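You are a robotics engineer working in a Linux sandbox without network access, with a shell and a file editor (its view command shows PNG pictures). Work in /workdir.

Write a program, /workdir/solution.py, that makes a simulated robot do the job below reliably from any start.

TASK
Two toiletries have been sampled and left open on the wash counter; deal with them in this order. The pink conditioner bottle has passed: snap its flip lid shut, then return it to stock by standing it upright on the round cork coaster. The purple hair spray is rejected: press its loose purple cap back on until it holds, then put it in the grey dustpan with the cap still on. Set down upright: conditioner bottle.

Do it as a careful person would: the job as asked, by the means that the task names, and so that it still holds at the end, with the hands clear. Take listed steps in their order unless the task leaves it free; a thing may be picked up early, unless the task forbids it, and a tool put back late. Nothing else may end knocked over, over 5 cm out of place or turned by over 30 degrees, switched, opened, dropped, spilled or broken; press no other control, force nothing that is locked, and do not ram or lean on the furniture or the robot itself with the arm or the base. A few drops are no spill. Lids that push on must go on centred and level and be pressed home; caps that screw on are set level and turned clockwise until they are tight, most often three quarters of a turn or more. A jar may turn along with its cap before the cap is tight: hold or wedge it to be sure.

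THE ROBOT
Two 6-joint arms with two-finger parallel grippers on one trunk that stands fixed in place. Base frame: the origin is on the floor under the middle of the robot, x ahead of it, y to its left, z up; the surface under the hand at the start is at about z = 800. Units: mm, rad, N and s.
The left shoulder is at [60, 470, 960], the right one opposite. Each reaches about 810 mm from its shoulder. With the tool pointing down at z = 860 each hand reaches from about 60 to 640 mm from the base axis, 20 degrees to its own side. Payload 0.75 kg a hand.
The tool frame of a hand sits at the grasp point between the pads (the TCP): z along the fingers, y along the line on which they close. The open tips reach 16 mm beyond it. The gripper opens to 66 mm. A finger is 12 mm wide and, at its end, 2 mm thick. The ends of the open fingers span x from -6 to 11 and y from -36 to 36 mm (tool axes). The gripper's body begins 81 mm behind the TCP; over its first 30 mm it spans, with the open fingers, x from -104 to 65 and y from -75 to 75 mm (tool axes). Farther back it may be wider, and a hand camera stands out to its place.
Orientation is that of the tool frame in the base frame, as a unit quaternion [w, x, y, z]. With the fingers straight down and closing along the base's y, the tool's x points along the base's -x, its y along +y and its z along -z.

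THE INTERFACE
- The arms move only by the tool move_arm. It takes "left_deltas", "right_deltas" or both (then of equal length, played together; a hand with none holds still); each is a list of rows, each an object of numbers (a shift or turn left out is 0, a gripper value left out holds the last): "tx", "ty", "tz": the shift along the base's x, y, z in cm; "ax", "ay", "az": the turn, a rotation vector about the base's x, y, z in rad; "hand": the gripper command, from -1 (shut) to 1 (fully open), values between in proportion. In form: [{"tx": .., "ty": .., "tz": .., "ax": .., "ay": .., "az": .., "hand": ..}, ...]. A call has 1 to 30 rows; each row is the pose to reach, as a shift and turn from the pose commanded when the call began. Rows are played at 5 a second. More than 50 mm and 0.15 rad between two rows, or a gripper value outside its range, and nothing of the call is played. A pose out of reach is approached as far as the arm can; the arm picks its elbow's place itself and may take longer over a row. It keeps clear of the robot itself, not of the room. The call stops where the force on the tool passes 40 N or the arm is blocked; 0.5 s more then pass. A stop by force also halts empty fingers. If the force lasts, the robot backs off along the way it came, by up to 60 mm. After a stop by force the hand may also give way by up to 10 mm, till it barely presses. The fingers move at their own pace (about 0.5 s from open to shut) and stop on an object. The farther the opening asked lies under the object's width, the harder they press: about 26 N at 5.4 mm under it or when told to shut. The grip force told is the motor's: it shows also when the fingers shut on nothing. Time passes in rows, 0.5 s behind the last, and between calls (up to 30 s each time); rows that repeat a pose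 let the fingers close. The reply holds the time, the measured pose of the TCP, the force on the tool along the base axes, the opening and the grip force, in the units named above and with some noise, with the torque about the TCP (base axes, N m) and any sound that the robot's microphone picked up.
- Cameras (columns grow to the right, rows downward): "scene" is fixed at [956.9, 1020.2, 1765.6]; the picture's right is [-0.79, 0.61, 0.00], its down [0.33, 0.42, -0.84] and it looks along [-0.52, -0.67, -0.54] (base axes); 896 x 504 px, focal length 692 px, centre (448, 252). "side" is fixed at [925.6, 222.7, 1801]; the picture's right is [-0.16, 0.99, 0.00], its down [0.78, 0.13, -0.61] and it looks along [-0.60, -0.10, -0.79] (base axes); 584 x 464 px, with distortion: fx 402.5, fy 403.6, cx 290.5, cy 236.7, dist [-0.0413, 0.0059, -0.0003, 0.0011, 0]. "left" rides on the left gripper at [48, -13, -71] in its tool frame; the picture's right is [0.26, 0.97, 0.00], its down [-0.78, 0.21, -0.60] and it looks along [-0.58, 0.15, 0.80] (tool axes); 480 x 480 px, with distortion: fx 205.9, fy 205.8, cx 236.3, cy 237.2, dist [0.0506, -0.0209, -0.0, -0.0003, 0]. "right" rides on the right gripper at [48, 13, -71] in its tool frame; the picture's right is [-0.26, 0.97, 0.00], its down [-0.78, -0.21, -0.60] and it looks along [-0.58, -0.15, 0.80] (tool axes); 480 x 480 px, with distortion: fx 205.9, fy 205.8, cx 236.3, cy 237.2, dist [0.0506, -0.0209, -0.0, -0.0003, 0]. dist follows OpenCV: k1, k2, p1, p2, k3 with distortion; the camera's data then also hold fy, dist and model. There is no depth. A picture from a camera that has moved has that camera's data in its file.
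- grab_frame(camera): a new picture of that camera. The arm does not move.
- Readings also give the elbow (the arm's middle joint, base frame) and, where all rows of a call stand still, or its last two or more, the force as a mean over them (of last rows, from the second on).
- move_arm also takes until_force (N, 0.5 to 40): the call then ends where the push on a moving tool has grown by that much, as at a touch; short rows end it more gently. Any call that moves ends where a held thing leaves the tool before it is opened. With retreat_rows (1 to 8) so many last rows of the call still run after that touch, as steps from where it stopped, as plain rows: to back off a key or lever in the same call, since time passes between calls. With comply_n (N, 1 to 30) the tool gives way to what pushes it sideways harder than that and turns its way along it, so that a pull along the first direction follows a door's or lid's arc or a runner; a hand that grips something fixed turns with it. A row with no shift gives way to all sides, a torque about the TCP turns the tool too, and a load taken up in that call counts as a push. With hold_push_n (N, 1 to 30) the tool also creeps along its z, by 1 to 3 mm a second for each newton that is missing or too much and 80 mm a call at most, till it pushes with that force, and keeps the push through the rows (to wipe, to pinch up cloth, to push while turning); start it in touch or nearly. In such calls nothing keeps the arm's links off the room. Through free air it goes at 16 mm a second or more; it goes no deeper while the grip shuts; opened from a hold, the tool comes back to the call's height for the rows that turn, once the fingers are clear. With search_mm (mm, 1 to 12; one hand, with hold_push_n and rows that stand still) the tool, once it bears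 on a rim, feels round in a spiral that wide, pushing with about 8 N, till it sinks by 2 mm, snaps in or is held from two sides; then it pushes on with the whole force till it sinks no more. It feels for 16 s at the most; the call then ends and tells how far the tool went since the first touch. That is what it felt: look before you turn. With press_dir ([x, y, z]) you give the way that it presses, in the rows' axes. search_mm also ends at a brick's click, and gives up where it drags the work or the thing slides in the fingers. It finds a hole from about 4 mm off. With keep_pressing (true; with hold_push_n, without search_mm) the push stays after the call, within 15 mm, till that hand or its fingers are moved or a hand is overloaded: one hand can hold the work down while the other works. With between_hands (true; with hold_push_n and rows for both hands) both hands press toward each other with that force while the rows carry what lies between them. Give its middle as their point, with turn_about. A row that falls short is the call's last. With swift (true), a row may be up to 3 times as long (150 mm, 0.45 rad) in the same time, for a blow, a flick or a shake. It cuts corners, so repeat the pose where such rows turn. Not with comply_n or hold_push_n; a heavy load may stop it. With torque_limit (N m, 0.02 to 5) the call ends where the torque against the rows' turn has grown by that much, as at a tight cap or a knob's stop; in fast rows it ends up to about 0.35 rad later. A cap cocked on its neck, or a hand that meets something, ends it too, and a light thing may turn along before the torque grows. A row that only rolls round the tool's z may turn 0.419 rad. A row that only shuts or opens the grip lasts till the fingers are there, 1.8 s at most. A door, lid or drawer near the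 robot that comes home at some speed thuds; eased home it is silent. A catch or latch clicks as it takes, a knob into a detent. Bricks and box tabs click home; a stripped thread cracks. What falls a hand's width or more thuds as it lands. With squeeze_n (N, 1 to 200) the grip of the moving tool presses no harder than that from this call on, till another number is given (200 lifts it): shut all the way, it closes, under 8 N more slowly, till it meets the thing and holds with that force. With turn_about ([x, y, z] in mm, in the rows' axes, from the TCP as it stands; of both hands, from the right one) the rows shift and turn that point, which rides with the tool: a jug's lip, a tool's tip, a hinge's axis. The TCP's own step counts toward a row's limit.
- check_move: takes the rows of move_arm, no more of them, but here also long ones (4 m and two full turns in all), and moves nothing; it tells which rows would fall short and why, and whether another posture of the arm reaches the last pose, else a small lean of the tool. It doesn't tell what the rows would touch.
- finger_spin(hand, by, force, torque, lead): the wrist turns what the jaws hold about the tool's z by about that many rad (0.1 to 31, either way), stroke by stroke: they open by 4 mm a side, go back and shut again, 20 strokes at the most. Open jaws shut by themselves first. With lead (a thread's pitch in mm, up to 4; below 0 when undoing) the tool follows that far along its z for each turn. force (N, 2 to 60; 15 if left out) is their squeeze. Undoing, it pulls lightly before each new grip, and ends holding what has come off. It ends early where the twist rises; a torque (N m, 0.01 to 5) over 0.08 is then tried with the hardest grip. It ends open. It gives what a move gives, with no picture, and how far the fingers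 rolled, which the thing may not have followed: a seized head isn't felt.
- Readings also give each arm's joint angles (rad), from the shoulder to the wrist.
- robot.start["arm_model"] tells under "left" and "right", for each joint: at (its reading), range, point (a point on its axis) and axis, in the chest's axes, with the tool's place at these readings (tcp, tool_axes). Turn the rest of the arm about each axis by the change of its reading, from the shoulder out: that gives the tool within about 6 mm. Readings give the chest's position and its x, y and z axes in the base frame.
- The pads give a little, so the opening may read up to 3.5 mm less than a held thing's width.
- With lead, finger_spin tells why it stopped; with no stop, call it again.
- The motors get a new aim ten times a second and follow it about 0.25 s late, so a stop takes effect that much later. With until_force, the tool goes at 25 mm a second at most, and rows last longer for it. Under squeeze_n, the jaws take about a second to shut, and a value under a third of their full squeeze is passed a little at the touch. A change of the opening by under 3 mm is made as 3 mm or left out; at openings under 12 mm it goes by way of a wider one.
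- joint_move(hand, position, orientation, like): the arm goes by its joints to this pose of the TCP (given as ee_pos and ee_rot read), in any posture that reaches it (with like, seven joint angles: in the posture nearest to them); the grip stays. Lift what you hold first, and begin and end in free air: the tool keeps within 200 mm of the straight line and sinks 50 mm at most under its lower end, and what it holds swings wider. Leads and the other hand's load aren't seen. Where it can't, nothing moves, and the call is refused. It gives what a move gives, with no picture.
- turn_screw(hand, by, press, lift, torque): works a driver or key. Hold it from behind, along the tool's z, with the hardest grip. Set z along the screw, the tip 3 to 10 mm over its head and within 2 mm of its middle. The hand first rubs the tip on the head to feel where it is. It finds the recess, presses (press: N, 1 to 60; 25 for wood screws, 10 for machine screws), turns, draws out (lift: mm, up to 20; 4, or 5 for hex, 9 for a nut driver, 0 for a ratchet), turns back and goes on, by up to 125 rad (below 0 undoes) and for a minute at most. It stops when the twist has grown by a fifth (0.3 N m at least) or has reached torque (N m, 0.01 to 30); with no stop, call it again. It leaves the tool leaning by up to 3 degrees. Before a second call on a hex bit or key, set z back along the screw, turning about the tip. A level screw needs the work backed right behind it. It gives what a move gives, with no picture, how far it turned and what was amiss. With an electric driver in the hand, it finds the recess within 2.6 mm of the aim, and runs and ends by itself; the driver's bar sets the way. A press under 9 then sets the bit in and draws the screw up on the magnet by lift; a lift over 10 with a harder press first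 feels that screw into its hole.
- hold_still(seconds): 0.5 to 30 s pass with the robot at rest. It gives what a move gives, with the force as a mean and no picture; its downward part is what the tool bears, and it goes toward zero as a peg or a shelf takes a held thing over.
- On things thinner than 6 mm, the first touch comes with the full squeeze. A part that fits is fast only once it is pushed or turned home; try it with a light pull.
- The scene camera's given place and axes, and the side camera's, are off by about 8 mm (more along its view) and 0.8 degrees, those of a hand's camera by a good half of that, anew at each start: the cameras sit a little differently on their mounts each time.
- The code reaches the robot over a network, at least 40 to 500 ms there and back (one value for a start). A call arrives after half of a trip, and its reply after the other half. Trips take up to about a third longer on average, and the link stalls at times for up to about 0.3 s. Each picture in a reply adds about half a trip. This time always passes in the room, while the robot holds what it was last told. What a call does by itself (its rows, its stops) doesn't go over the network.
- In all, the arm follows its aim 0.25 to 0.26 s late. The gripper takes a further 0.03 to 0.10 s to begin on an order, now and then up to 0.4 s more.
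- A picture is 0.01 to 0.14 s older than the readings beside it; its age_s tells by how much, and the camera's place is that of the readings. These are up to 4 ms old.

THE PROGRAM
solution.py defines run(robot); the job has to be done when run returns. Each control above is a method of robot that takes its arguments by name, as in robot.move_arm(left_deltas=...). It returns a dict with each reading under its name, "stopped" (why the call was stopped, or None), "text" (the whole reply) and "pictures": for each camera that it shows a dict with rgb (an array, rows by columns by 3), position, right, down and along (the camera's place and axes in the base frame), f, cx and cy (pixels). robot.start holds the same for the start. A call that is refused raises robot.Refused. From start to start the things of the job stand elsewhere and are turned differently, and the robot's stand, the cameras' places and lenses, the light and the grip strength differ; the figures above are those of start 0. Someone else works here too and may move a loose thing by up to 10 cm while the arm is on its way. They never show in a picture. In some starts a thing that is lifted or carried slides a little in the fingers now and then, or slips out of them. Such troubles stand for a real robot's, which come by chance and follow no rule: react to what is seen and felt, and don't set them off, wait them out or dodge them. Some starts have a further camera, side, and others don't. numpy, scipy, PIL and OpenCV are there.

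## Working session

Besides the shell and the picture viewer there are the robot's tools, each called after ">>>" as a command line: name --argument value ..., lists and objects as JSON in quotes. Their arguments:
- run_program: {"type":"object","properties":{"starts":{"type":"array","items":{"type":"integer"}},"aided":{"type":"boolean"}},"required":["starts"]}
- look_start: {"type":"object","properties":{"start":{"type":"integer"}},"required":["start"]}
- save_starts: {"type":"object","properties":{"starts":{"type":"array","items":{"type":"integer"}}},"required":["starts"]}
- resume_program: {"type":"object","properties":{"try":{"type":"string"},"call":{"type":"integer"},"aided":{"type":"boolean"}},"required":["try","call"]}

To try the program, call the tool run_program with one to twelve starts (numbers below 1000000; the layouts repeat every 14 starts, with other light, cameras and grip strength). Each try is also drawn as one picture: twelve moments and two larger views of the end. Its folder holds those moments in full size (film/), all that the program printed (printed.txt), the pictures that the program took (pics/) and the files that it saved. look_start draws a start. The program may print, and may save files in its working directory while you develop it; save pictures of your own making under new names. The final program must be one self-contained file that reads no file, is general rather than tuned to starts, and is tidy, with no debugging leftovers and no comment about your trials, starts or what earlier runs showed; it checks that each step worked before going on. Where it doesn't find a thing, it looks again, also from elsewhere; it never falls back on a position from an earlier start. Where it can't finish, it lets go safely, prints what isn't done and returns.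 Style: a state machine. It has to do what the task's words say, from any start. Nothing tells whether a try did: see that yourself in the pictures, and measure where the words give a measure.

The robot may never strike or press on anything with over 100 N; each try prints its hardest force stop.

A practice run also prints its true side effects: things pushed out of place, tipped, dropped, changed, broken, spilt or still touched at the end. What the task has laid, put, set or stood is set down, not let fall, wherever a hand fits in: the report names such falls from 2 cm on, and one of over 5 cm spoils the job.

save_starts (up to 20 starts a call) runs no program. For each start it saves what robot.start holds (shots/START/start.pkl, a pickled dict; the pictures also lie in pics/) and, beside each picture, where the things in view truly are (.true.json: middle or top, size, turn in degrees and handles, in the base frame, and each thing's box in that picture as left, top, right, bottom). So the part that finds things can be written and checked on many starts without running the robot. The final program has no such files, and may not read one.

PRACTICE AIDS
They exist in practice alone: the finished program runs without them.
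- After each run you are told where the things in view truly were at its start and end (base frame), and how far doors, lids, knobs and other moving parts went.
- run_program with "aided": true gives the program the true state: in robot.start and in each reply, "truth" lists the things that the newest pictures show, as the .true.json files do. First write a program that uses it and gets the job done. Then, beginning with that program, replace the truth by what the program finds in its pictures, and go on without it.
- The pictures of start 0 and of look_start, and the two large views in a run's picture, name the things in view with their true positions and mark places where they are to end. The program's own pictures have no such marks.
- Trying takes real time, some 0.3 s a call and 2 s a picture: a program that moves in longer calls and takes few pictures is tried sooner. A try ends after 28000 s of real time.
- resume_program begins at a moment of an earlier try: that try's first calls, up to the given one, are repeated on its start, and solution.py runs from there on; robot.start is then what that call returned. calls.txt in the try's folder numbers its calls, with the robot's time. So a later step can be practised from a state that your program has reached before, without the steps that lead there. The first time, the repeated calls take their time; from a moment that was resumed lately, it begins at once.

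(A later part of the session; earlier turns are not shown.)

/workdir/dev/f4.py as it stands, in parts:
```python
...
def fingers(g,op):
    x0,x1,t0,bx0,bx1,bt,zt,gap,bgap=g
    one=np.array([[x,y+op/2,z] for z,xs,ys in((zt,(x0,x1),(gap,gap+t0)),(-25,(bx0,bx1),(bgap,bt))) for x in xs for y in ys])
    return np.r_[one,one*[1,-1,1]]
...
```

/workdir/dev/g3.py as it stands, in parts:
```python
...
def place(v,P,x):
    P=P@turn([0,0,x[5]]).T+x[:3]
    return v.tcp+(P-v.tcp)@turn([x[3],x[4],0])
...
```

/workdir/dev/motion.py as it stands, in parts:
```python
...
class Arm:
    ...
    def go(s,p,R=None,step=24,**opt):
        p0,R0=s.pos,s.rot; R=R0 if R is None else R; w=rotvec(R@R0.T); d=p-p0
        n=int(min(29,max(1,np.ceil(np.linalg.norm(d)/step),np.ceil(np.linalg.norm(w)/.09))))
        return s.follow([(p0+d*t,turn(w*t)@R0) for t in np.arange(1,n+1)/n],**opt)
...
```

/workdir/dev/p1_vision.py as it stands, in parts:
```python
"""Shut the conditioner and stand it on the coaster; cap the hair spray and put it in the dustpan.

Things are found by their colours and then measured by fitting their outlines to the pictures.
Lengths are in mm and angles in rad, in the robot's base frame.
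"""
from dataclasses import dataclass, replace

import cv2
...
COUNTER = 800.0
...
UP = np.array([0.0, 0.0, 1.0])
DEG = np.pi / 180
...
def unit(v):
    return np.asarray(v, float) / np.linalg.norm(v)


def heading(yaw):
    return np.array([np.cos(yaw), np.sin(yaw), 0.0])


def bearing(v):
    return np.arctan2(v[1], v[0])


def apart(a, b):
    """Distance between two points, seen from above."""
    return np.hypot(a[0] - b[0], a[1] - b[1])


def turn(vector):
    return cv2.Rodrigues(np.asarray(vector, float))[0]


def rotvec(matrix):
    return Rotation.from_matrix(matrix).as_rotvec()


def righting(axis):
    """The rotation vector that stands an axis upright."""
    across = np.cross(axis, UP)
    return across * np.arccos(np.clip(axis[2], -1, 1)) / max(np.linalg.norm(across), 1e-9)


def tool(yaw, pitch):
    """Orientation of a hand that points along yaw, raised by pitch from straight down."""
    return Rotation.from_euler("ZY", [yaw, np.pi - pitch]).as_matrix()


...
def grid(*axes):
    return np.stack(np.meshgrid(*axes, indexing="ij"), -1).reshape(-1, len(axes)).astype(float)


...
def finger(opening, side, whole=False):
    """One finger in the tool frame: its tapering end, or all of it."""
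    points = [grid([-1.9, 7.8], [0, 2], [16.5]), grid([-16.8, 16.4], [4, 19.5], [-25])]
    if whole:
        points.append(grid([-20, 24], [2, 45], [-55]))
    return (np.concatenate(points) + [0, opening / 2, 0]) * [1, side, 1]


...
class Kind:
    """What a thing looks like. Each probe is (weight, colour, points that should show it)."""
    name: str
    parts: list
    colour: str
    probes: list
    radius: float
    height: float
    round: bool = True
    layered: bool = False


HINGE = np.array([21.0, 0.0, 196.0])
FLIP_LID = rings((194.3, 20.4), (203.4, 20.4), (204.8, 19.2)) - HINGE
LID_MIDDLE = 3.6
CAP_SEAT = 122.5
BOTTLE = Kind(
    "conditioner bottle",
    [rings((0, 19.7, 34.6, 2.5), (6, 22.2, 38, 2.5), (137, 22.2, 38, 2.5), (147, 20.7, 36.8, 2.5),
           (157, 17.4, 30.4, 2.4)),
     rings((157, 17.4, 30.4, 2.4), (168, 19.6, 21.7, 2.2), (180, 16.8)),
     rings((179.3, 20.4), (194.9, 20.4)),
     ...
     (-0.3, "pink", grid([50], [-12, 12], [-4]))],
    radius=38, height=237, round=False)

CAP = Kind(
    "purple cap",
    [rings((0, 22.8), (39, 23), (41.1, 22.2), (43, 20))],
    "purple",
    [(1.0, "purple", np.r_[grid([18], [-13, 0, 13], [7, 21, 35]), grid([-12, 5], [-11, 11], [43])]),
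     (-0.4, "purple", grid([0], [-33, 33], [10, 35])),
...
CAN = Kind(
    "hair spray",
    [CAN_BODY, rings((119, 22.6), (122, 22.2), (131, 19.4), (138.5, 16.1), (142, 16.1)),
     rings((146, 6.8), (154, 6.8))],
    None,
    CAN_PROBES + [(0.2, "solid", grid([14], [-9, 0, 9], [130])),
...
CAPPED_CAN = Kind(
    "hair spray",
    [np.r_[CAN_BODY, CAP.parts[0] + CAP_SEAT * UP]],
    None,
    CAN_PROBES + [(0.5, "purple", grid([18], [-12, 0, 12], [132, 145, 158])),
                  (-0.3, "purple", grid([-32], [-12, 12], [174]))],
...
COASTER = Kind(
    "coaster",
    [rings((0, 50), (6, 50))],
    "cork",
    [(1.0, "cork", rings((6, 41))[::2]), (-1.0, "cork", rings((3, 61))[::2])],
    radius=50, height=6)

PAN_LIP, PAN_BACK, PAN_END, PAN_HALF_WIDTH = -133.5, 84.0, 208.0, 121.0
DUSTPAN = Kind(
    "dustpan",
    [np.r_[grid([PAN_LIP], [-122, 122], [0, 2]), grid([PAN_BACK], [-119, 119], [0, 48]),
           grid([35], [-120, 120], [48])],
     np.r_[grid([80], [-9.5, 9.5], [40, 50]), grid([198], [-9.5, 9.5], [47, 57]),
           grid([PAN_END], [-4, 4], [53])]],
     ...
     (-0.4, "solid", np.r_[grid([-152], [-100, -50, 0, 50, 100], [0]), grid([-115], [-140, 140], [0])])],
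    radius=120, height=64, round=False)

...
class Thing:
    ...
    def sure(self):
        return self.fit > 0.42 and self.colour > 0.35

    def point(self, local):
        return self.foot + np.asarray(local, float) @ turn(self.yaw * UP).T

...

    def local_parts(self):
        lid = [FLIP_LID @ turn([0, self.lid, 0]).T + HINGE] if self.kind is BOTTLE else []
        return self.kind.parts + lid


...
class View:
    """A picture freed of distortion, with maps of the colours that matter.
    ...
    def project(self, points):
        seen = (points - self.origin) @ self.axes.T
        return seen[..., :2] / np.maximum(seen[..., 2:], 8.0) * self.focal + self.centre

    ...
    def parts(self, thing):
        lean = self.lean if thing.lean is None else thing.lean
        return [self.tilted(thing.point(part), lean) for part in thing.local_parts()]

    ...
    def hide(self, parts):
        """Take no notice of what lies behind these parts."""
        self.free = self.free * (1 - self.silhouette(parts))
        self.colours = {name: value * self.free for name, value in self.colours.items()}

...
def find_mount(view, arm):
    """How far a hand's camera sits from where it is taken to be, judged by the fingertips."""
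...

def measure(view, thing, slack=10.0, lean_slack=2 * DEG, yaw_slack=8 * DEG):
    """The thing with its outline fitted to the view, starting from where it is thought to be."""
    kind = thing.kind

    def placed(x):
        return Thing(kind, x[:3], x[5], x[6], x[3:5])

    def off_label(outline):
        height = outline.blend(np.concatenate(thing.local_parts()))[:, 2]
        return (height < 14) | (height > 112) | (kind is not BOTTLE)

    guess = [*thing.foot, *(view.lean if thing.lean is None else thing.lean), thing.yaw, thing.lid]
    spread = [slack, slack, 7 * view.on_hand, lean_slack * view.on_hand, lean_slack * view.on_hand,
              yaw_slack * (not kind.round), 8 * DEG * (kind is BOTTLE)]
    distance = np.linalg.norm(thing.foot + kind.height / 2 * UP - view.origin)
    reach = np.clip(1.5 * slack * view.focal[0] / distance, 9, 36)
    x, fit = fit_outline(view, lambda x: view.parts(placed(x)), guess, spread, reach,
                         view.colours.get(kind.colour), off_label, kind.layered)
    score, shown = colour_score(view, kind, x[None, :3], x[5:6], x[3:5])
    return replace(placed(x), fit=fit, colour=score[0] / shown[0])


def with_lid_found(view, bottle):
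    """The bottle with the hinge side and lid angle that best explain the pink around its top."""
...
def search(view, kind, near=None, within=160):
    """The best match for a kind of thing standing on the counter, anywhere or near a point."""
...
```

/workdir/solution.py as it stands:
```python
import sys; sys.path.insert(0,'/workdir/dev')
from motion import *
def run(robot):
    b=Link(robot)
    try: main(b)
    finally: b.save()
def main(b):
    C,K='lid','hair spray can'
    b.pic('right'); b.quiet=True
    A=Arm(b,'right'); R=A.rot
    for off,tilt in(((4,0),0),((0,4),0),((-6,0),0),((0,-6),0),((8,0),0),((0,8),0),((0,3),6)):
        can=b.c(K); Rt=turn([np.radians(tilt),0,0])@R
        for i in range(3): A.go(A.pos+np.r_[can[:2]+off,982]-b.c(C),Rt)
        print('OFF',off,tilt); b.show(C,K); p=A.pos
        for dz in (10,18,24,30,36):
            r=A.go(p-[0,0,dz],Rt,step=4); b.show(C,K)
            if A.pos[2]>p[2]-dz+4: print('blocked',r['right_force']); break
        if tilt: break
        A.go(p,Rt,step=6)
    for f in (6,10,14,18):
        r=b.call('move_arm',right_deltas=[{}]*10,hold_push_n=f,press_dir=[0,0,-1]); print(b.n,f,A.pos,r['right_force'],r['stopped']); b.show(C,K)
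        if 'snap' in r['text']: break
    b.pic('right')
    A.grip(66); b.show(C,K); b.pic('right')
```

View /workdir/dev/s1.png

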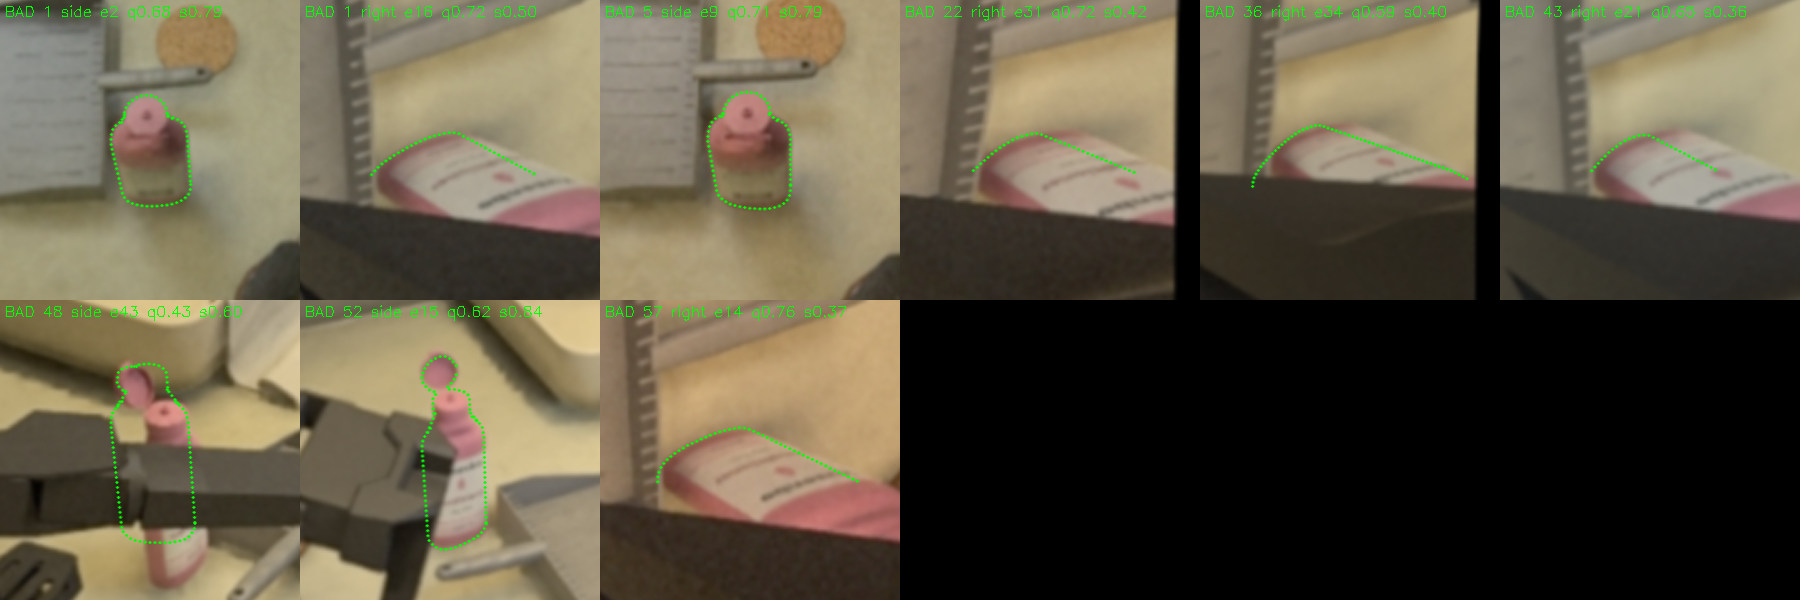

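```bash
cd /workdir && python3 - <<'E'
s=open('dev/p1_vision.py').read()
s=s.replace('''    layered: bool = False

''','''    layered: bool = False
    least_fit: float = 0.58

''')
s=s.replace("radius=38, height=237, round=False)","radius=38, height=205, round=False, least_fit=0.5)")
s=s.replace("radius=50, height=6)","radius=50, height=6, least_fit=0.45)")
s=s.replace("radius=120, height=64, round=False)","radius=120, height=64, round=False, least_fit=0.42)")
s=s.replace("self.fit > 0.42 and","self.fit > self.kind.least_fit and")
s=s.replace('''    def local_parts(self):''','''    def lid_point(self, along, out, angle):
        """A point so far along the flip lid from its hinge and so far out of it, at a lid angle."""
        return self.point(HINGE + turn([0, angle, 0]) @ [-along, 0, out])

    def local_parts(self):''')
s=s.replace('''def measure(view, thing, slack=10.0, lean_slack=2 * DEG, yaw_slack=8 * DEG):
    """The thing with its outline fitted to the view, starting from where it is thought to be."""
    kind = thing.kind
''','''def measure(view, thing, slack=10.0, yaw_slack=8 * DEG, held=False):
    """The thing with its outline fitted to the view, starting from where it is thought to be."""
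    kind = thing.kind
    lean_slack = 3 * DEG if held else 2 * DEG * (view.on_hand and kind.height > 50)
''')
s=s.replace('''    guess = [*thing.foot, *(view.lean if thing.lean is None else thing.lean), thing.yaw, thing.lid]
    spread = [slack, slack, 7 * view.on_hand, lean_slack * view.on_hand, lean_slack * view.on_hand,
''','''    guess = [*thing.foot, *(thing.lean if held else view.lean), thing.yaw, thing.lid]
    spread = [slack, slack, 7 * view.on_hand, lean_slack, lean_slack,
''')
s=s.replace("from dataclasses import dataclass, replace\n","from collections import Counter\nfrom dataclasses import dataclass, replace\n")
open('dev/p1_vision.py','w').write(s)
E
cat > dev/p2_motion.py <<'E'


# ---------------------------------------------------------------- arms

class Setback(Exception):
    """A step went otherwise than planned, so the scene has to be looked at afresh."""


UPPER_ARM, FOREARM, WRIST_TO_TCP = 305.9, 300.0, 200.0
OPEN = 66.0
FINGERTIP = np.array([5.0, 0.0, 16.5])
HAND_BODY = np.r_[grid(np.linspace(-104, 65, 8), np.linspace(-75, 75, 7), [-81, -111]),
                  grid([-20, 24], [-75, -55, 55, 75], [-62]),
                  grid([35, 62], [-35, 0, 35], [-62]),
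                  grid([-45, 0, 45], [-45, 0, 45], [-150, -200])]


def line(start, end, step):
    """Evenly spaced poses (position, orientation) after start, up to end."""
    shift, spin = end[0] - start[0], rotvec(end[1] @ start[1].T)
    count = int(np.ceil(max(np.linalg.norm(shift) / step, np.linalg.norm(spin) / 0.09, 1)))
    return [(start[0] + t * shift, turn(t * spin) @ start[1]) for t in np.arange(1, count + 1) / count]


def backed(pose, distance):
    """The pose drawn back along the fingers."""
    return pose[0] - distance * pose[1][:, 2], pose[1]


class Arm:
    """One arm, moved so as to make up for its soft joints, with its camera and its load.

    lean is the turn from the hand's readings to its true attitude; poses given to the arm are true
    ones. aim is the pose that the motors hold, and lag how far the three big joints trail it.
    """

    def __init__(self, robot, side):
        self.robot, self.side = robot, side
        self.shoulder = np.array([60.0, 470.0 if side == "left" else -470.0, 960.0])
        self.lean, self.mount, self.mount_fit = np.zeros(2), np.zeros(3), 0.55
        self.load, self.heard = None, ""
        self.read(robot.start)
        self.lag = self.friction(self.joints(self.pos, self.read_rot)).mean(0)
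        self.aim = self.led(self.pos, self.read_rot, self.lag)

    def read(self, reply):
        w, x, y, z = reply[f"{self.side}_ee_rot"]
        self.pos = np.array(reply[f"{self.side}_ee_pos"], float)
        self.read_rot = Rotation.from_quat([x, y, z, w]).as_matrix()
        self.opening = reply[f"{self.side}_opening"]
        self.heard += str(reply.get("heard", ""))

    @property
    def rot(self):
        return turn([*self.lean, 0]) @ self.read_rot

    @property
    def pose(self):
        return self.pos, self.rot

    def wrist(self, pos, rot):
        return pos - WRIST_TO_TCP * rot[:, 2] - self.shoulder

    def joints(self, pos, rot):
        """Swing of the arm, tilt of the upper arm from the vertical, and bend of the elbow."""
        wrist = self.wrist(pos, rot)
        span = np.clip(np.linalg.norm(wrist), 30, UPPER_ARM + FOREARM - 0.5)
        inner = np.arccos((UPPER_ARM ** 2 + span ** 2 - FOREARM ** 2) / (2 * UPPER_ARM * span))
        elbow = np.arccos((span ** 2 - UPPER_ARM ** 2 - FOREARM ** 2) / (2 * UPPER_ARM * FOREARM))
        return np.array([bearing(wrist), np.arctan2(np.hypot(*wrist[:2]), wrist[2]) - inner, elbow])

    def strain(self, pos, rot):
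        """A cost that grows when the arm is stretched, folded, or its wrist nearly straight."""
        wrist = self.wrist(pos, rot)
        swing, upper, elbow = self.joints(pos, rot)
        forearm = np.sin(upper + elbow) * heading(swing) + np.cos(upper + elbow) * UP
        bend = np.arccos(np.clip(forearm @ rot[:, 2], -1, 1)) / DEG
        return (0.4 * max(0, np.linalg.norm(wrist) - 540) + 0.3 * max(0, 150 - np.hypot(*wrist[:2]))
                + 0.4 * max(0, 22 - bend) + 0.5 * max(0, bend - 90))

    @staticmethod
    def friction(joints):
        """The least and the most by which the three big joints trail their aim."""
        upper, fore = np.sin(joints[1]), np.sin(joints[1] + joints[2])
        weight = (17 + (42 if upper > 0 else 15) * upper) * (0.4 + 0.6 * fore)
        return np.array([[-3.5, -weight, -7 - 10 * fore], [3.5, 12 - 5 * upper, 0]]) / 1000

    def led(self, pos, rot, lag):
        """The pose to aim at for the hand to come to this one."""
        swing, upper, _ = self.joints(pos, rot)
        across = heading(swing + np.pi / 2)
        elbow = self.shoulder + UPPER_ARM * (np.sin(upper) * heading(swing) + np.cos(upper) * UP)
        for centre, spin in ((elbow, across * lag[2]), (self.shoulder, across * lag[1]), (self.shoulder, UP * lag[0])):
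            pos, rot = centre + turn(spin) @ (pos - centre), turn(spin) @ rot
        return pos, rot

    def row(self, pos, rot):
        values = np.r_[(pos - self.aim[0]) / 10, rotvec(rot @ self.aim[1].T)]
        return dict(zip(("tx", "ty", "tz", "ax", "ay", "az"), map(float, values)))

    def send(self, rows, **options):
        reply = self.robot.move_arm(**{f"{self.side}_deltas": rows}, **options)
        self.read(reply)
        return reply["stopped"]

    def reaches(self, poses):
        rows = [self.row(pos, turn([*-self.lean, 0]) @ rot) for pos, rot in poses]
        return f"{self.side} hand would fall short" not in self.robot.check_move(**{f"{self.side}_deltas": rows})

    def follow(self, path, pressing=False):
        """Go through the poses; pressing tells that something may keep the hand from the last."""
        for first in range(0, len(path), 29):
            self.play(path[first:first + 29], pressing)
        if not pressing and np.linalg.norm(self.pos - path[-1][0]) > 25:
            raise Setback(f"the {self.side} hand fell short")

    def play(self, path, pressing):
        path = [(self.pos, self.read_rot)] + [(pos, turn([*-self.lean, 0]) @ rot) for pos, rot in path]
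        joints = np.array([self.joints(*pose) for pose in path])
        lag, run, way, aims = self.lag, np.zeros(3), np.zeros(3), []
        for pose, here, step in zip(path, joints, np.diff(joints, axis=0, append=joints[-1:])):
            run = np.where(step * run < 0, step, run + step)
            way = np.where(np.abs(run) > 0.0015, np.sign(run), way)
            low, high = self.friction(here)
            lag = np.where(way > 0, high, np.where(way < 0, low, np.clip(lag, low, high)))
            aims.append(self.led(*pose, lag))
        stopped = self.send([self.row(*aim) for aim in aims])

        if pressing and not stopped:
            self.lag, self.aim = lag, aims[-1]
            return
        reached = self.joints(self.pos, self.read_rot)
        low, high = self.friction(reached)
        trailing = lag + (joints[-1] - reached) * (not stopped)
        slid = (np.abs(run) > 0.004) & (np.abs(reached - joints[0]) > 0.003)
        self.lag = np.clip(np.where(slid, (trailing + 2 * lag) / 3, trailing), low - 0.002, high + 0.002)
        self.aim = self.led(self.pos, self.read_rot, self.lag)
        if stopped:
            raise Setback(f"the {self.side} arm stopped: {stopped}")

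    def move(self, pose, step=20, pressing=False):
        self.follow(line(self.pose, pose, step), pressing)

    def shift(self, by, step=20):
        self.move((self.pos + by, self.rot), step)

    def grip(self, opening, squeeze=200):
        self.send([{"hand": float(2 * opening / OPEN - 1)}] * 4, squeeze_n=squeeze)

    def hold(self, thing):
        """Note how a thing lies in the hand: its foot and its axes in the tool frame."""
        frame = turn([*thing.lean, 0]) @ self.read_rot
        self.load = (thing, (thing.foot - self.pos) @ frame, frame.T @ turn(thing.yaw * UP))

    def held(self):
        """The load as the hand's camera should see it now."""
        thing, foot, axes = self.load
        lean = righting(self.read_rot @ axes[:, 2])
        frame = turn(lean) @ self.read_rot
        return replace(thing, foot=self.pos + frame @ foot, yaw=bearing(frame @ axes[:, 0]), lean=lean[:2])

    def pose_for(self, place, rot):
        """The pose, turned about like rot, in which the load stands upright on a place."""
        _, foot, axes = self.load
        rot = turn(righting(rot @ axes[:, 2])) @ rot
        return place - rot @ foot, rot

    def outer_points(self):
        """Points on the outside of the hand and its load, in the tool frame."""
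        points = [HAND_BODY] + [finger(OPEN, side, whole=True) for side in (1, -1)]
        if self.load:
            thing, foot, axes = self.load
            points.append(foot + np.concatenate(thing.local_parts())[::2] @ axes.T)
        return np.concatenate(points)

    def look(self):
        """The view from the hand, past its fingers and its load; both are measured on the way."""
        picture = self.robot.grab_frame(camera=self.side)["pictures"][self.side]
        view = View(picture, self)
        if self.opening > OPEN - 3 and self.mount_fit < 0.82:
            mount, fit = find_mount(view, self)
            if fit > self.mount_fit:
                self.mount, self.mount_fit = mount, fit
                view = View(picture, self)
        view.hide([self.pos + finger(self.opening, side, whole=True) @ self.read_rot.T for side in (1, -1)])
        if self.load:
            self.check_load(view)
            view.hide(view.parts(self.held()))
        return view

    def check_load(self, view):
        expected = self.held()
        if self.opening < 30:
            raise Setback(f"the {expected.kind.name} slipped out")
        seen = measure(view, expected, slack=4, held=True)
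        if not seen.sure:
            raise Setback(f"the {expected.kind.name} is not where it was in the fingers")
        self.hold(seen)
E
cat > dev/p3_job.py <<'E'


# ---------------------------------------------------------------- the job

LOOKOUT_HEIGHT = 1100.0
CARRY_HEIGHT = 20.0
PAN_FLOOR = 5.0
MOST_SETBACKS = 10
MOST_VISITS = 14


def posts(thing):
    """Upright cylinders (x, y, top, radius) that cover a thing."""
    if thing.kind is DUSTPAN:
        sides = [(x, y, np.interp(x, [PAN_LIP, 35], [4, 50]), 5) for x in np.arange(-100, PAN_BACK, 12)
                 for y in (-PAN_HALF_WIDTH, PAN_HALF_WIDTH)]
        back = [(PAN_BACK - 4, y, 50, 8) for y in np.arange(-PAN_HALF_WIDTH, PAN_HALF_WIDTH + 1, 11)]
        local = sides + back + [(x, 0, 62, 11) for x in np.arange(PAN_BACK, PAN_END, 12)]
    elif thing.kind is BOTTLE:
        lid_edge = HINGE + turn([0, thing.lid, 0]) @ [-41, 0, 0]
        local = [(0, -15, 165, 24), (0, 15, 165, 24), (0, 0, 205, 24), (lid_edge[0] * 0.7, 0, lid_edge[2] + 4, 20)]
    else:
        local = [(0, 0, thing.kind.height, thing.kind.radius)]
    local = np.array(local, float)
    return np.c_[thing.point(local[:, :3]), local[:, 3]]


def hinge_axis(bottle, arm):
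    """The direction along the lid's hinge that leads away from the arm."""
    axis = heading(bottle.yaw + np.pi / 2)
    return axis if axis @ (bottle.foot - arm.shoulder) > 0 else -axis


class Job:
    """The state machine. Each state is a method that does one step and returns the next state.

    The two inspecting states look at the scene and decide what is left to do; every setback
    leads back to one of them.
    """

    def __init__(self, robot):
        self.robot = robot
        self.left, self.right = Arm(robot, "left"), Arm(robot, "right")
        self.fixed_cameras = [name for name in ("scene", "side") if name in robot.start["pictures"]]
        self.things, self.marks, self.done = {}, {}, set()
        self.picked_from = None

    def run(self):
        stages = ((self.left, self.inspect_bottle), (self.right, self.inspect_spray))
        for arm, inspect in stages:
            if not self.run_stage(arm, inspect):
                break
        steps = ("shut the conditioner's lid", "stand the conditioner on the coaster",
                 "cap the hair spray", "put the hair spray in the dustpan")
        missing = [text for key, text in zip(("lid", "coaster", "cap", "dustpan"), steps) if key not in self.done]
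        print("Not done: " + "; ".join(missing) if missing else "All done.")

    def run_stage(self, arm, inspect):
        state, visits, setbacks = inspect, Counter(), 0
        while state and setbacks <= MOST_SETBACKS and visits[state] < MOST_VISITS:
            print(state.__name__)
            visits[state] += 1
            try:
                state = state()
            except (Setback, self.robot.Refused) as trouble:
                print("setback:", trouble)
                setbacks += 1
                self.withdraw(arm)
                state = inspect
        self.withdraw(arm)
        self.attempt(self.park, arm)
        return state is None

    def attempt(self, action, *arguments):
        try:
            action(*arguments)
        except (Setback, self.robot.Refused) as trouble:
            print("setback:", trouble)

    # ------------------------------------------------------------ states: the conditioner

    def inspect_bottle(self):
        bottle = self.find(self.left, BOTTLE)
        if bottle.lid > 12 * DEG:
            self.done.discard("lid")
        if "lid" not in self.done:
            return self.tip_lid if bottle.lid > 65 * DEG else self.snap_lid
        coaster = self.find(self.left, COASTER)
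        bottle = self.things[BOTTLE.name]
        if apart(bottle.foot, coaster.foot) < 14:
            self.done.add("coaster")
            return None
        self.mark(COASTER)
        self.find(self.left, DUSTPAN)
        return self.take_bottle

    def tip_lid(self):
        """Pinch the open lid lightly and swing it past the upright; a push would tip the bottle."""
        arm = self.left

        def pinch(bottle, angle):
            along = hinge_axis(bottle, arm)
            inward = unit(bottle.lid_point(0, 0, angle) - bottle.lid_point(1, 0, angle))
            rot = np.column_stack([inward, np.cross(along, inward), along])
            return bottle.lid_point(31, LID_MIDDLE, angle) - 10 * along, rot

        arm.grip(32)
        bottle = self.approach(arm, BOTTLE, lambda seen, gap: backed(pinch(seen, seen.lid), gap), (110, 45, 0))
        arm.grip(0, squeeze=3)
        if not 4 < arm.opening < 18:
            raise Setback("the fingers missed the flip lid")
        angles = np.linspace(bottle.lid, 47 * DEG, 16)[1:]
        arm.follow([pinch(bottle, angle) for angle in angles])
        arm.grip(arm.opening + 8)
        arm.move(backed(arm.pose, 55), step=8)
        self.things[BOTTLE.name] = replace(bottle, lid=50 * DEG)
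        return self.tip_lid if self.observe(arm, BOTTLE).lid > 65 * DEG else self.snap_lid

    def snap_lid(self):
        """Press the lid down with the shut fingertips until it clicks."""
        arm = self.left
        bottle = self.things[BOTTLE.name]
        rot = self.choose_attitude(arm, bottle.lid_point(27, 9, 0), (60, 55, 65, 70), ignore=BOTTLE,
                                   yaw=bearing(hinge_axis(bottle, arm)), spread=30)

        def on_lid(bottle, angle, gap):
            return bottle.lid_point(27 + 5 * min(angle, 1), 9 + gap, angle) - rot @ FINGERTIP, rot

        arm.grip(0)
        bottle = self.approach(arm, BOTTLE, lambda seen, gap: on_lid(seen, seen.lid, gap), (45, 16))
        arm.heard = ""
        angles = np.linspace(bottle.lid, 0, 2 + int(abs(bottle.lid) / (7 * DEG)))
        arm.follow([on_lid(bottle, angle, 0) for angle in angles], pressing=True)
        for depth in (6, 12, 18):
            if "click" not in arm.heard:
                arm.move(on_lid(bottle, 0, -depth), step=3, pressing=True)
        arm.move(on_lid(bottle, 0, 25), step=8)
        self.things[BOTTLE.name] = replace(bottle, lid=0)
        if self.observe(arm, BOTTLE).lid > (7 if "click" in arm.heard else 2.5) * DEG:
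            raise Setback("the flip lid is not shut")
        self.done.add("lid")
        return self.inspect_bottle

    def take_bottle(self):
        arm = self.left

        def grasp(bottle, gap):
            return backed((bottle.point([0, 0, 124]), tool(bearing(hinge_axis(bottle, arm)), 55 * DEG)), gap)

        self.take(arm, BOTTLE, grasp, (130, 75, 0))
        return self.stand_bottle

    def stand_bottle(self):
        arm, rot = self.left, self.left.rot
        self.deliver(arm, COASTER, lambda coaster: arm.pose_for(coaster.point([0, 0, COASTER.height]), rot))
        return self.inspect_bottle

    # ------------------------------------------------------------ states: the hair spray

    def inspect_spray(self):
        pan = self.find(self.right, DUSTPAN)
        can = self.find(self.right, CAN, CAPPED_CAN)
        if can.kind is CAN:
            self.done.discard("cap")
            self.find(self.right, CAP)
            return self.take_cap
        self.things.pop(CAP.name, None)
        if "cap" not in self.done:
            return self.retake_cap
        x, y, _ = pan.local(can.foot)
        if abs(x) < 50 and abs(y) < 80:
            self.done.add("dustpan")
            return None
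        self.mark(DUSTPAN)
        return self.take_can

    def take_cap(self):
        arm, height = self.right, 27 * UP
        rot = self.choose_attitude(arm, self.things[CAP.name].foot + height, (45, 38, 52), ignore=CAP)
        self.take(arm, CAP, lambda cap, gap: backed((cap.foot + height, rot), gap), (110, 50, 0))
        return self.fit_cap

    def fit_cap(self):
        """Lower the cap over the valve, centred and level."""
        arm = self.right
        can, pitch = self.things[CAN.name], np.arccos(-arm.rot[2, 2]) / DEG
        rot = self.choose_attitude(arm, can.foot + 160 * UP, (pitch,), ignore=CAN)

        def over(can, height):
            return arm.pose_for(can.foot + height * UP, rot)

        can = self.approach(arm, CAN, over, (190, 166, 150), tolerance=1.8)
        arm.heard = ""
        arm.move(over(can, CAP_SEAT), step=4, pressing=True)
        if arm.pos[2] > over(can, CAP_SEAT + 9)[0][2]:
            arm.move(over(can, 170), step=8)
            return self.fit_cap
        return self.press_cap

    def retake_cap(self):
        """Grip a cap that lies on the can but has not been heard to snap."""
        arm, height = self.right, (CAP_SEAT + 27) * UP
        rot = self.choose_attitude(arm, self.things[CAN.name].foot + height, (45, 38, 52), ignore=CAN)
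        arm.grip(OPEN)
        self.approach(arm, CAN, lambda can, gap: backed((can.foot + height, rot), gap), (110, 50, 0))
        arm.grip(0)
        arm.heard = ""
        return self.press_cap

    def press_cap(self):
        arm = self.right
        pos, rot = arm.pose
        for depth in (7, 12, 17, 22):
            if "snap" not in arm.heard:
                arm.move((pos - depth * UP, rot), step=3, pressing=True)
        arm.move((pos, rot))
        self.things[CAN.name] = replace(self.things[CAN.name], kind=CAPPED_CAN)
        self.let_go(arm)
        if "snap" not in arm.heard:
            raise Setback("the cap has not snapped on")
        self.done.add("cap")
        return self.inspect_spray

    def take_can(self):
        arm, height = self.right, 95 * UP
        rot = self.choose_attitude(arm, self.things[CAN.name].foot + height, (55, 60), ignore=CAN)
        self.take(arm, CAN, lambda can, gap: backed((can.foot + height, rot), gap), (120, 55, 0))
        return self.bin_can

    def bin_can(self):
        arm = self.right
        pitch = np.arccos(-arm.rot[2, 2]) / DEG
        rot = self.choose_attitude(arm, self.things[DUSTPAN.name].foot + 100 * UP, (pitch,))
        self.deliver(arm, DUSTPAN, lambda pan: arm.pose_for(pan.point([0, 0, PAN_FLOOR]), rot))
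        return self.inspect_spray

    # ------------------------------------------------------------ seeing

    def fixed_views(self):
        return {name: View(self.robot.grab_frame(camera=name)["pictures"][name]) for name in self.fixed_cameras}

    def note(self, arm, thing):
        arm.lean = thing.lean
        self.things[thing.kind.name] = thing
        return thing

    def find(self, arm, *kinds):
        """Find a thing of one of these kinds with the hand's camera, trying several viewpoints."""
        if arm.opening < OPEN - 3:
            arm.grip(OPEN)
        for spot, swing in self.likely_spots(arm, kinds):
            self.travel(arm, self.lookout(arm, spot, swing))
            view = arm.look()
            if kinds[0] in (COASTER, DUSTPAN):
                for tall in (thing for thing in self.things.values() if thing.kind.height > 100):
                    view.hide(view.parts(replace(tall, lean=None)))
            found = best(search(view, kind, spot, 190) for kind in kinds)
            if found:
                return self.note(arm, best([found, measure(view, found)]))
        raise Setback(f"the {kinds[0].name} is nowhere to be seen")

    def likely_spots(self, arm, kinds):
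        """Where it was last seen, where the fixed cameras show it, and then all over the counter."""
        known = self.things.get(kinds[0].name)
        if known:
            yield known.foot, 0
        hint = best(search(view, kind) for view in self.fixed_views().values() for kind in kinds)
        if hint:
            for swing in (0, 35 * DEG, -35 * DEG):
                yield hint.foot, swing
        for spot in grid([430], np.arange(-450, 400, 200), [COUNTER]):
            if apart(spot, arm.shoulder) < 750:
                yield spot, 0

    def lookout(self, arm, spot, swing):
        """A pose above everything from which the hand's camera sees a spot at a slant."""
        outward, distance = bearing(spot - arm.shoulder), apart(spot, arm.shoulder)
        back = np.clip(170, distance - 520, distance - 170)
        pos = spot - back * heading(outward + swing)
        return np.r_[pos[:2], LOOKOUT_HEIGHT], tool(outward + swing, 15 * DEG)

    def observe(self, arm, kind):
        """Measure a thing anew from where the hand is."""
        view, known = arm.look(), self.things[kind.name]
        seen = measure(view, known)
        if seen.fit < 0.7 or not seen.sure:
            again = [measure(view, with_lid_found(view, seen))] if kind is BOTTLE else []
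            seen = best([seen, search(view, known.kind, known.foot), *again])
        if seen is None:
            raise Setback(f"lost sight of the {kind.name}")
        return self.note(arm, seen)

    def mark(self, kind):
        """Note where the fixed cameras show a thing, so that they can tell later if it has moved."""
        near = self.things[kind.name].foot
        self.marks[kind] = {name: search(view, kind, near, 80) for name, view in self.fixed_views().items()}

    def follow_marks(self, kind):
        """Shift a thing's known place by as much as the fixed cameras saw it move."""
        moves = []
        for name, view in self.fixed_views().items():
            before = self.marks[kind][name]
            now = before and best([measure(view, before), search(view, kind, before.foot)])
            if now:
                moves.append((now.fit * now.colour, name, before, now))
        if not moves:
            return False
        _, name, before, now = max(moves)
        if apart(now.foot, before.foot) < 8:
            return False
        known = self.things[kind.name]
        self.things[kind.name] = replace(known, foot=known.foot + now.foot - before.foot,
                                         yaw=known.yaw + now.yaw - before.yaw)
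        self.marks[kind] = dict.fromkeys(self.fixed_cameras) | {name: now}
        return True

    # ------------------------------------------------------------ moving

    def room(self, arm, poses, ignore=None):
        """The least distance from the hand and its load to the known things, over these poses."""
        near = [posts(thing) for name, thing in self.things.items()
                if thing.kind is not COASTER and not (ignore and name == ignore.name)]
        if not near:
            return np.inf
        x, y, top, radius = np.concatenate(near).T
        least, outer = np.inf, arm.outer_points()
        for pos, rot in poses:
            points = (pos + outer @ rot.T)[:, :, None]
            aside, above = np.hypot(points[:, 0] - x, points[:, 1] - y) - radius, points[:, 2] - top
            least = min(least, np.maximum(aside, above).min())
        return least

    def choose_attitude(self, arm, point, pitches, ignore=None, yaw=None, spread=110):
        """The orientation in which the hand comes to a point with most room and least strain."""
        yaw = bearing(point - arm.shoulder) if yaw is None else yaw
        options = []
        for swing, pitch in grid(np.arange(-spread, spread + 1, 10), pitches):
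            rot = tool(yaw + swing * DEG, pitch * DEG)
            poses = [backed((point, rot), gap) for gap in ((0,) if arm.load else (110, 55, 0))]
            cost = (0.1 * abs(swing) + 0.3 * abs(pitch - pitches[0]) + max(arm.strain(*pose) for pose in poses)
                    + 2 * np.linalg.norm(rotvec(rot @ arm.rot.T)) - min(self.room(arm, poses, ignore), 35))
            options.append((cost, poses))
        for _, poses in sorted(options, key=lambda option: option[0])[:8]:
            if arm.reaches(poses):
                return poses[0][1]
        raise Setback(f"the {arm.side} hand cannot get there")

    def route(self, arm, goal, detours=()):
        """The poses to pass: straight, by a detour, or over the top, whichever first has room."""
        wanted = min(20, self.room(arm, [arm.pose, goal])) - 3
        overhead = [[(np.r_[pos[:2], max(pos[2], height)], rot) for pos, rot in (arm.pose, goal)]
                    for height in np.arange(max(arm.pos[2], goal[0][2]), LOOKOUT_HEIGHT + 40, 30)]
        options = []
        for vias in [[], *detours, *overhead]:
            stops = [arm.pose, *vias, goal]
            room = self.room(arm, [pose for leg in zip(stops, stops[1:]) for pose in line(*leg, 12)])
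            options.append((min(room, wanted), stops))
            if room >= wanted:
                break
        return max(options, key=lambda option: option[0])[1]

    def travel(self, arm, goal):
        stops = self.route(arm, goal)
        arm.follow([pose for leg in zip(stops, stops[1:]) for pose in line(*leg, 20 if arm.load else 30)])

    def approach(self, arm, kind, plan, gaps, tolerance=2.5):
        """Go to plan(thing, gap) for each gap in turn, measuring the thing anew at every stop."""
        thing = self.things[kind.name]
        self.travel(arm, plan(thing, gaps[0]))
        for gap, next_gap in zip(gaps, [*gaps[1:], None]):
            allowed = 15 if gap == gaps[0] else 2 * tolerance if next_gap is not None else tolerance
            for tries in range(4):
                thing = self.observe(arm, kind)
                miss = np.linalg.norm(plan(thing, gap)[0] - arm.pos)
                if miss < allowed * (1 + tries / 3):
                    break
                if miss > 30:
                    raise Setback(f"the {kind.name} has moved")
                arm.move(plan(thing, gap), step=8)
            else:
                raise Setback(f"the hand does not settle at the {kind.name}")
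            if next_gap is not None:
                arm.move(plan(thing, next_gap), step=12)
        return thing

    def take(self, arm, kind, plan, gaps):
        """Grip a thing, lift it a little and make sure that it came along."""
        if arm.opening < OPEN - 3:
            arm.grip(OPEN)
        thing = self.approach(arm, kind, plan, gaps)
        arm.grip(0)
        if not 36 < arm.opening < 52:
            raise Setback(f"the fingers missed the {kind.name}")
        arm.hold(replace(thing, foot=np.r_[arm.pos[:2] + (thing.foot - arm.pos)[:2], thing.foot[2]]))
        self.picked_from = self.things.pop(kind.name).foot
        arm.shift(CARRY_HEIGHT * UP, step=7)
        arm.look()

    def deliver(self, arm, kind, plan):
        """Carry the load low, round the dustpan's walls, and set it down at plan(thing)."""
        for _ in range(8):
            moved = self.follow_marks(kind)
            pos, rot = plan(self.things[kind.name])
            hover = pos + 14 * UP, rot
            if not moved and apart(arm.pos, pos) < 12:
                return self.set_down(arm, lambda: plan(self.things[kind.name]))
            arm.move(self.route(arm, hover, self.detours(arm, hover))[1], step=14)
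            arm.look()
        raise Setback(f"the load did not get to the {kind.name}")

    def detours(self, arm, goal):
        """Ways for a low load round the dustpan's handle, and in over its lip."""
        pan = self.things[DUSTPAN.name]
        side = np.sign(pan.local(arm.pos)[1])
        beyond, before = PAN_END + 62, PAN_LIP - 20
        ways = [[(beyond, -side * 45)], [(beyond, side * 45), (beyond, -side * 45)],
                [(before, side * 40)], [(before - 30, side * (PAN_HALF_WIDTH + 40)), (before - 30, side * 40)]]
        return [[(np.r_[pan.point([x, y, 0])[:2], max(arm.pos[2], goal[0][2])], goal[1]) for x, y in way]
                for way in ways]

    def set_down(self, arm, plan):
        """Lower the load to plan() and on until the surface bears it, then let go."""
        pos, rot = plan()
        for depth in (7, 14, 21, 28):
            arm.move((pos - depth * UP, rot), step=4, pressing=True)
            if arm.pos[2] > pos[2] - depth + 3.5:
                break
        else:
            raise Setback("nothing bears the load")
        arm.move((arm.pos, rot))
        self.things[arm.load[0].kind.name] = arm.held()
        self.let_go(arm)

    def let_go(self, arm):
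        arm.load = None
        arm.grip(OPEN)
        arm.move(backed(arm.pose, 90), step=14)

    def withdraw(self, arm):
        """Put back what the hand holds and draw it out of the work."""
        if arm.load and arm.opening > 30:
            self.attempt(self.put_back, arm)
        arm.load = None
        if arm.pos[2] < LOOKOUT_HEIGHT - 30:
            arm.grip(OPEN if arm.opening > 35 else arm.opening + 8)
            self.attempt(arm.move, backed(arm.pose, 70), 14)

    def put_back(self, arm):
        pos, rot = arm.pose_for(self.picked_from, arm.rot)
        self.travel(arm, (pos + 14 * UP, rot))
        self.set_down(arm, lambda: (pos, rot))

    def park(self, arm):
        self.travel(arm, (arm.shoulder + [250, 0, 180], tool(0, 0)))


def best(matches):
    return max((m for m in matches if m and m.sure), key=lambda m: m.fit * m.colour, default=None)


def run(robot):
    Job(robot).run()
E
cat > dev/p4_debug.py <<'E'


# ================= DEBUG TAIL (development only) =================
import pickle as _pk, time as _time
np.set_printoptions(precision=1, suppress=True, linewidth=200)
class _Proxy:
    def __init__(s, r):
        s._r = r; s.start = r.start; s.Refused = r.Refused; s.n = 0; s.T = {}; s.log = [('start', {}, r.start, r.start)]; s.last = r.start; s.upd(r.start)
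    def upd(s, r):
        for t in r.get('truth') or []: s.T[t['name'] + ('_top' if 'top' in t else '')] = t
    def __getattr__(s, name):
        def f(**k):
            r = getattr(s._r, name)(**k); s.n += 1; s.upd(r)
            if 'clock' in r: s.last = r
            s.log.append((name, k, r, s.last))
            if r.get('heard') or r.get('stopped'): print('     !!', s.n, r.get('heard'), r.get('stopped'))
            if name == 'check_move' and any('short' in x for x in r if x != 'text'): print('     check', r['text'][:200])
            return r
        return f
_P = None; _shots = []; _dump = []
_TN = {'conditioner bottle': ('conditioner bottle', 97.5), 'purple cap': ('lid', 21.5), 'hair spray': ('hair spray can', 77), 'coaster': ('coaster', 3), 'dustpan': ('dustpan_top', 5)}
def _truth(th):
    n, h = _TN[th.kind.name]; t = _P.T.get(n)
    if not t: return ''
    c = np.array(t.get('centre', t.get('top')))
    s = 'true %s err %s tilt %s' % (c, th.foot + h * UP - c, t.get('tilt'))
    if th.kind is BOTTLE: s += ' yaw %.0f lid %s' % (t['yaw'] + 90, _P.T.get('conditioner bottle flip lid', {}).get('now'))
    return s
def _desc(th):
    return '%s%s %s yaw %.0f lid %.1f lean %s fit %.2f col %.2f' % (th.kind.name, '+cap' * (th.kind is CAPPED_CAN), th.foot, th.yaw / DEG, th.lid / DEG, th.lean / DEG, th.fit, th.colour)
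def _overlay(view, th, label):
    im = np.ascontiguousarray(np.uint8(255 * (np.clip(view.rgb, 0, 255) / 255.) ** .7))
    if th is not None:
        for part in view.parts(th): cv2.polylines(im, [cv2.convexHull(np.int32(view.project(part) * 8))], True, (0, 255, 0) if th.sure else (255, 0, 0), 1, cv2.LINE_AA, 3)
    cv2.putText(im, label, (4, 474), 0, .7, (255, 255, 0), 2)
    _shots.append(cv2.resize(im, (320, 320), interpolation=cv2.INTER_AREA))
_look = Arm.look
def _l(s):
    f = s.mount_fit; s.view = v = _look(s)
    if s.mount_fit != f: print('     mount', s.side, s.mount, round(s.mount_fit, 2))
    return v
Arm.look = _l
_note = Job.note
def _n(s, arm, th):
    print('   %3d see' % _P.n, _desc(th), _truth(th)); _overlay(arm.view, th, '%d' % _P.n)
    return _note(s, arm, th)
Job.note = _n
_obs = Job.observe
def _o(s, arm, kind, *a, **k):
    try: return _obs(s, arm, kind, *a, **k)
    except Setback:
        if kind.name in s.things and hasattr(arm, 'view'):
            m = measure(arm.view, s.things[kind.name]); print('   %3d LOST' % _P.n, _desc(m), _truth(m)); _overlay(arm.view, m, '%d lost' % _P.n)
        raise
Job.observe = _o
_cl = Arm.check_load
def _c(s, view):
    old = s.load
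    try: _cl(s, view)
    except Setback:
        m = measure(view, s.held(), slack=4, held=True); print('   %3d LOAD?' % _P.n, _desc(m), _truth(m)); _overlay(view, m, '%d load?' % _P.n); raise
    h = s.held(); print('   %3d held' % _P.n, _desc(h), 'in hand', s.load[1], 'd', s.load[1] - old[1], _truth(h)); _overlay(view, h, '%d held' % _P.n)
Arm.check_load = _c
_play = Arm.play
def _p(s, path, pressing):
    p0 = s.pos
    try: _play(s, path, pressing)
    finally:
        z = s.rot[:, 2]
        print('   %3d %s %s' % (_P.n, s.side[0], 'press' if pressing else 'move'), s.pos - p0, 'to', s.pos, 'yaw %.0f pitch %.0f' % (bearing(z) / DEG, np.arccos(-z[2]) / DEG), 'err', s.pos - path[-1][0], rotvec(s.rot @ path[-1][1].T) / DEG, 'F', _P.last[s.side + '_force'], 'op', s.opening, 't', _P.last['clock'])
Arm.play = _p
_grip = Arm.grip
def _g(s, *a, **k):
    _grip(s, *a, **k); print('   %3d grip' % _P.n, a, k, s.opening)
Arm.grip = _g
_fm = Job.follow_marks
def _f(s, kind):
    r = _fm(s, kind); print('   %3d marks' % _P.n, r, {k: v and (v.foot[:2], round(v.fit, 2)) for k, v in s.marks[kind].items()}); return r
Job.follow_marks = _f
def run(robot):
    global _P
    _P = _Proxy(robot); t0 = _time.time()
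    try: Job(_P).run()
    finally:
        print('calls', _P.n, 'clock', _P.last['clock'], 'real', round(_time.time() - t0))
        _pk.dump(_P.log, open('log.pkl', 'wb'))
        for k in range(0, len(_shots), 30):
            ims = _shots[k:k + 30]; ims += [ims[0] * 0] * (-len(ims) % 6)
            cv2.imwrite('seen%d.jpg' % (k // 30), np.vstack([np.hstack(ims[i:i + 6]) for i in range(0, len(ims), 6)])[..., ::-1])
E
cat > dev/build.sh <<'E'
#!/bin/bash
cd /workdir
if [ "$1" = final ]; then cat dev/p1_vision.py dev/p2_motion.py dev/p3_job.py > solution.py; else cat dev/p1_vision.py dev/p2_motion.py dev/p3_job.py dev/p4_debug.py > solution.py; fi
python3 -c "import ast,sys; ast.parse(open('solution.py').read()); import solution" && wc -l solution.py; rm -rf __pycache__
E
chmod +x dev/build.sh; dev/build.sh
```

```text
1217 solution.py
```

>>> run_program --starts '[0]' --aided true

```text
start 0: the program ran to its end; ended at 185 s after 118 calls; force stops 0; side effects: none; picture: runs/012_start0/film.png
truly, at the start (base frame, mm): conditioner bottle flip lid middle [565.0, 70.0, 1012.0], turned to 120.0 degrees (shut 0.0, open 150.0); conditioner bottle middle [530.0, 70.0, 897.0], turned -90.0 degrees; coaster middle [350.0, 120.0, 803.0], turned -90.0 degrees; hair spray can middle [437.0, -367.0, 877.0], turned -88.0 degrees; dustpan top [420.0, -70.0, 805.0], turned -90.0 degrees; lid middle [340.0, -280.0, 821.0], turned -90.0 degrees; dustpan middle [420.0, -32.0, 832.0], turned -90.0 degrees
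truly, at the end (base frame, mm): conditioner bottle flip lid middle [539.0, 70.0, 1014.0], turned to 45.5 degrees (shut 0.0, open 150.0); conditioner bottle middle [530.0, 70.0, 897.0], turned -88.0 degrees; coaster middle [350.0, 120.0, 803.0], turned -90.0 degrees; hair spray can middle [437.0, -367.0, 877.0], turned -88.0 degrees; dustpan top [420.0, -70.0, 805.0], turned -90.0 degrees; lid middle [340.0, -280.0, 821.0], turned -90.0 degrees; dustpan middle [420.0, -32.0, 832.0], turned -90.0 degrees
truly, parts that move: conditioner bottle flip lid turns from 0 (shut) to 150 (open) degrees: 120 at the start, 44.5 to 120.1 on the way, 45.5 at the end; top left vanity drawer slides from 0 (shut) to 465 (open) mm: 0 at the start, 0 to 0 on the way, 0 at the end
.1  2.5] fit 0.20 col 0.58 true [530.  70. 897.] err [  4.2 -10.4   4.5] tilt 0 yaw 2 lid 45.5
setback: lost sight of the conditioner bottle
    98 grip (8.0,) {} 8.1
    99 l move [-9.8 59.  42.5] to [ 561.8  132.  1104.4] yaw -80 pitch 60 err [ 0.7 -0.4  6.9] [-0.5 -0.5  0.3] F [24.2, -9.1, 4.0] op 8.1 t 151.8
inspect_bottle
   100 grip (66.0,) {} 66.0
   101 l move [-157.6   32.    -4.6] to [ 403.2  164.2 1099.4] yaw -43 pitch 15 err [-1.5 -4.9 -0.6] [-0.4 -0.1 -0.7] F [-11.5, 10.7, -9.4] op 66.0 t 156.8
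   102 see conditioner bottle [532.4  57.4 800.3] yaw -0 lid 47.3 lean [-2.1  2.5] fit 0.79 col 0.87 true [530.  70. 897.] err [  2.4 -12.6   0.8] tilt 0 yaw 2 lid 45.5
snap_lid
   104 grip (0,) {} 0.0
   105 l move [167.8 -92.3 -36.8] to [ 570.2   71.9 1063.4] yaw -80 pitch 59 err [ 0.2  3.1 -4.9] [0.7 0.6 0.5] F [-21.6, 8.7, -5.0] op 0.0 t 162.2
   106 LOST conditioner bottle [534.9  55.7 799.4] yaw 7 lid 45.9 lean [-1.5  2.7] fit 0.20 col 0.29 true [530.  70. 897.] err [  4.9 -14.3  -0.1] tilt 0 yaw 2 lid 45.5
setback: lost sight of the conditioner bottle
   107 grip (8.0,) {} 8.1
   108 l move [-9.2 60.4 39.6] to [ 561.9  131.6 1104. ] yaw -80 pitch 60 err [1.2 1.  4. ] [-0.1 -0.4  0.2] F [24.1, -9.8, 3.8] op 8.1 t 166.1
inspect_bottle
   109 grip (66.0,) {} 65.7
   110 l move [-156.2   32.4   -5.3] to [ 404.8  164.1 1099.1] yaw -44 pitch 15 err [ 0.4 -5.1 -0.9] [-0.6  0.3 -0.8] F [-9.6, 10.1, -9.3] op 65.7 t 171.4
   111 see conditioner bottle [532.1  57.8 800.1] yaw 0 lid 46.8 lean [-2.1  2.5] fit 0.80 col 0.87 true [530.  70. 897.] err [  2.1 -12.2   0.6] tilt 0 yaw 2 lid 45.5
snap_lid
   113 grip (0,) {} 0.0
   114 l move [165.5 -91.1 -37.9] to [ 569.7   73.5 1062.8] yaw -79 pitch 59 err [ 0.5  4.  -5.5] [0.9 0.4 0.9] F [-22.0, 8.8, -4.4] op 0.0 t 176.9
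   115 LOST conditioner bottle [532.6  55.3 801.4] yaw 13 lid 51.8 lean [-0.9  1.2] fit 0.23 col 0.71 true [530.  70. 897.] err [  2.6 -14.7   1.9] tilt 0 yaw 2 lid 45.5
setback: lost sight of the conditioner bottle
   116 grip (8.0,) {} 8.1
   117 l move [-10.9  59.1  40.9] to [ 559.2  131.  1105.3] yaw -79 pitch 60 err [ 0.  -0.2  5.4] [-0.8 -0.4  0.2] F [23.7, -9.2, 3.4] op 8.1 t 180.8
   118 l move [-247.9  338.8   39.1] to [ 311.3  469.8 1144.4] yaw -49 pitch 0 err [ 1.3 -0.2  4.4] [-0.3 -0.3 -0.4] F [11.9, -1.0, 8.1] op 8.1 t 185.4
Not done: shut the conditioner's lid; stand the conditioner on the coaster; cap the hair spray; put the hair spray in the dustpan
calls 118 clock 185.4 real 317
```

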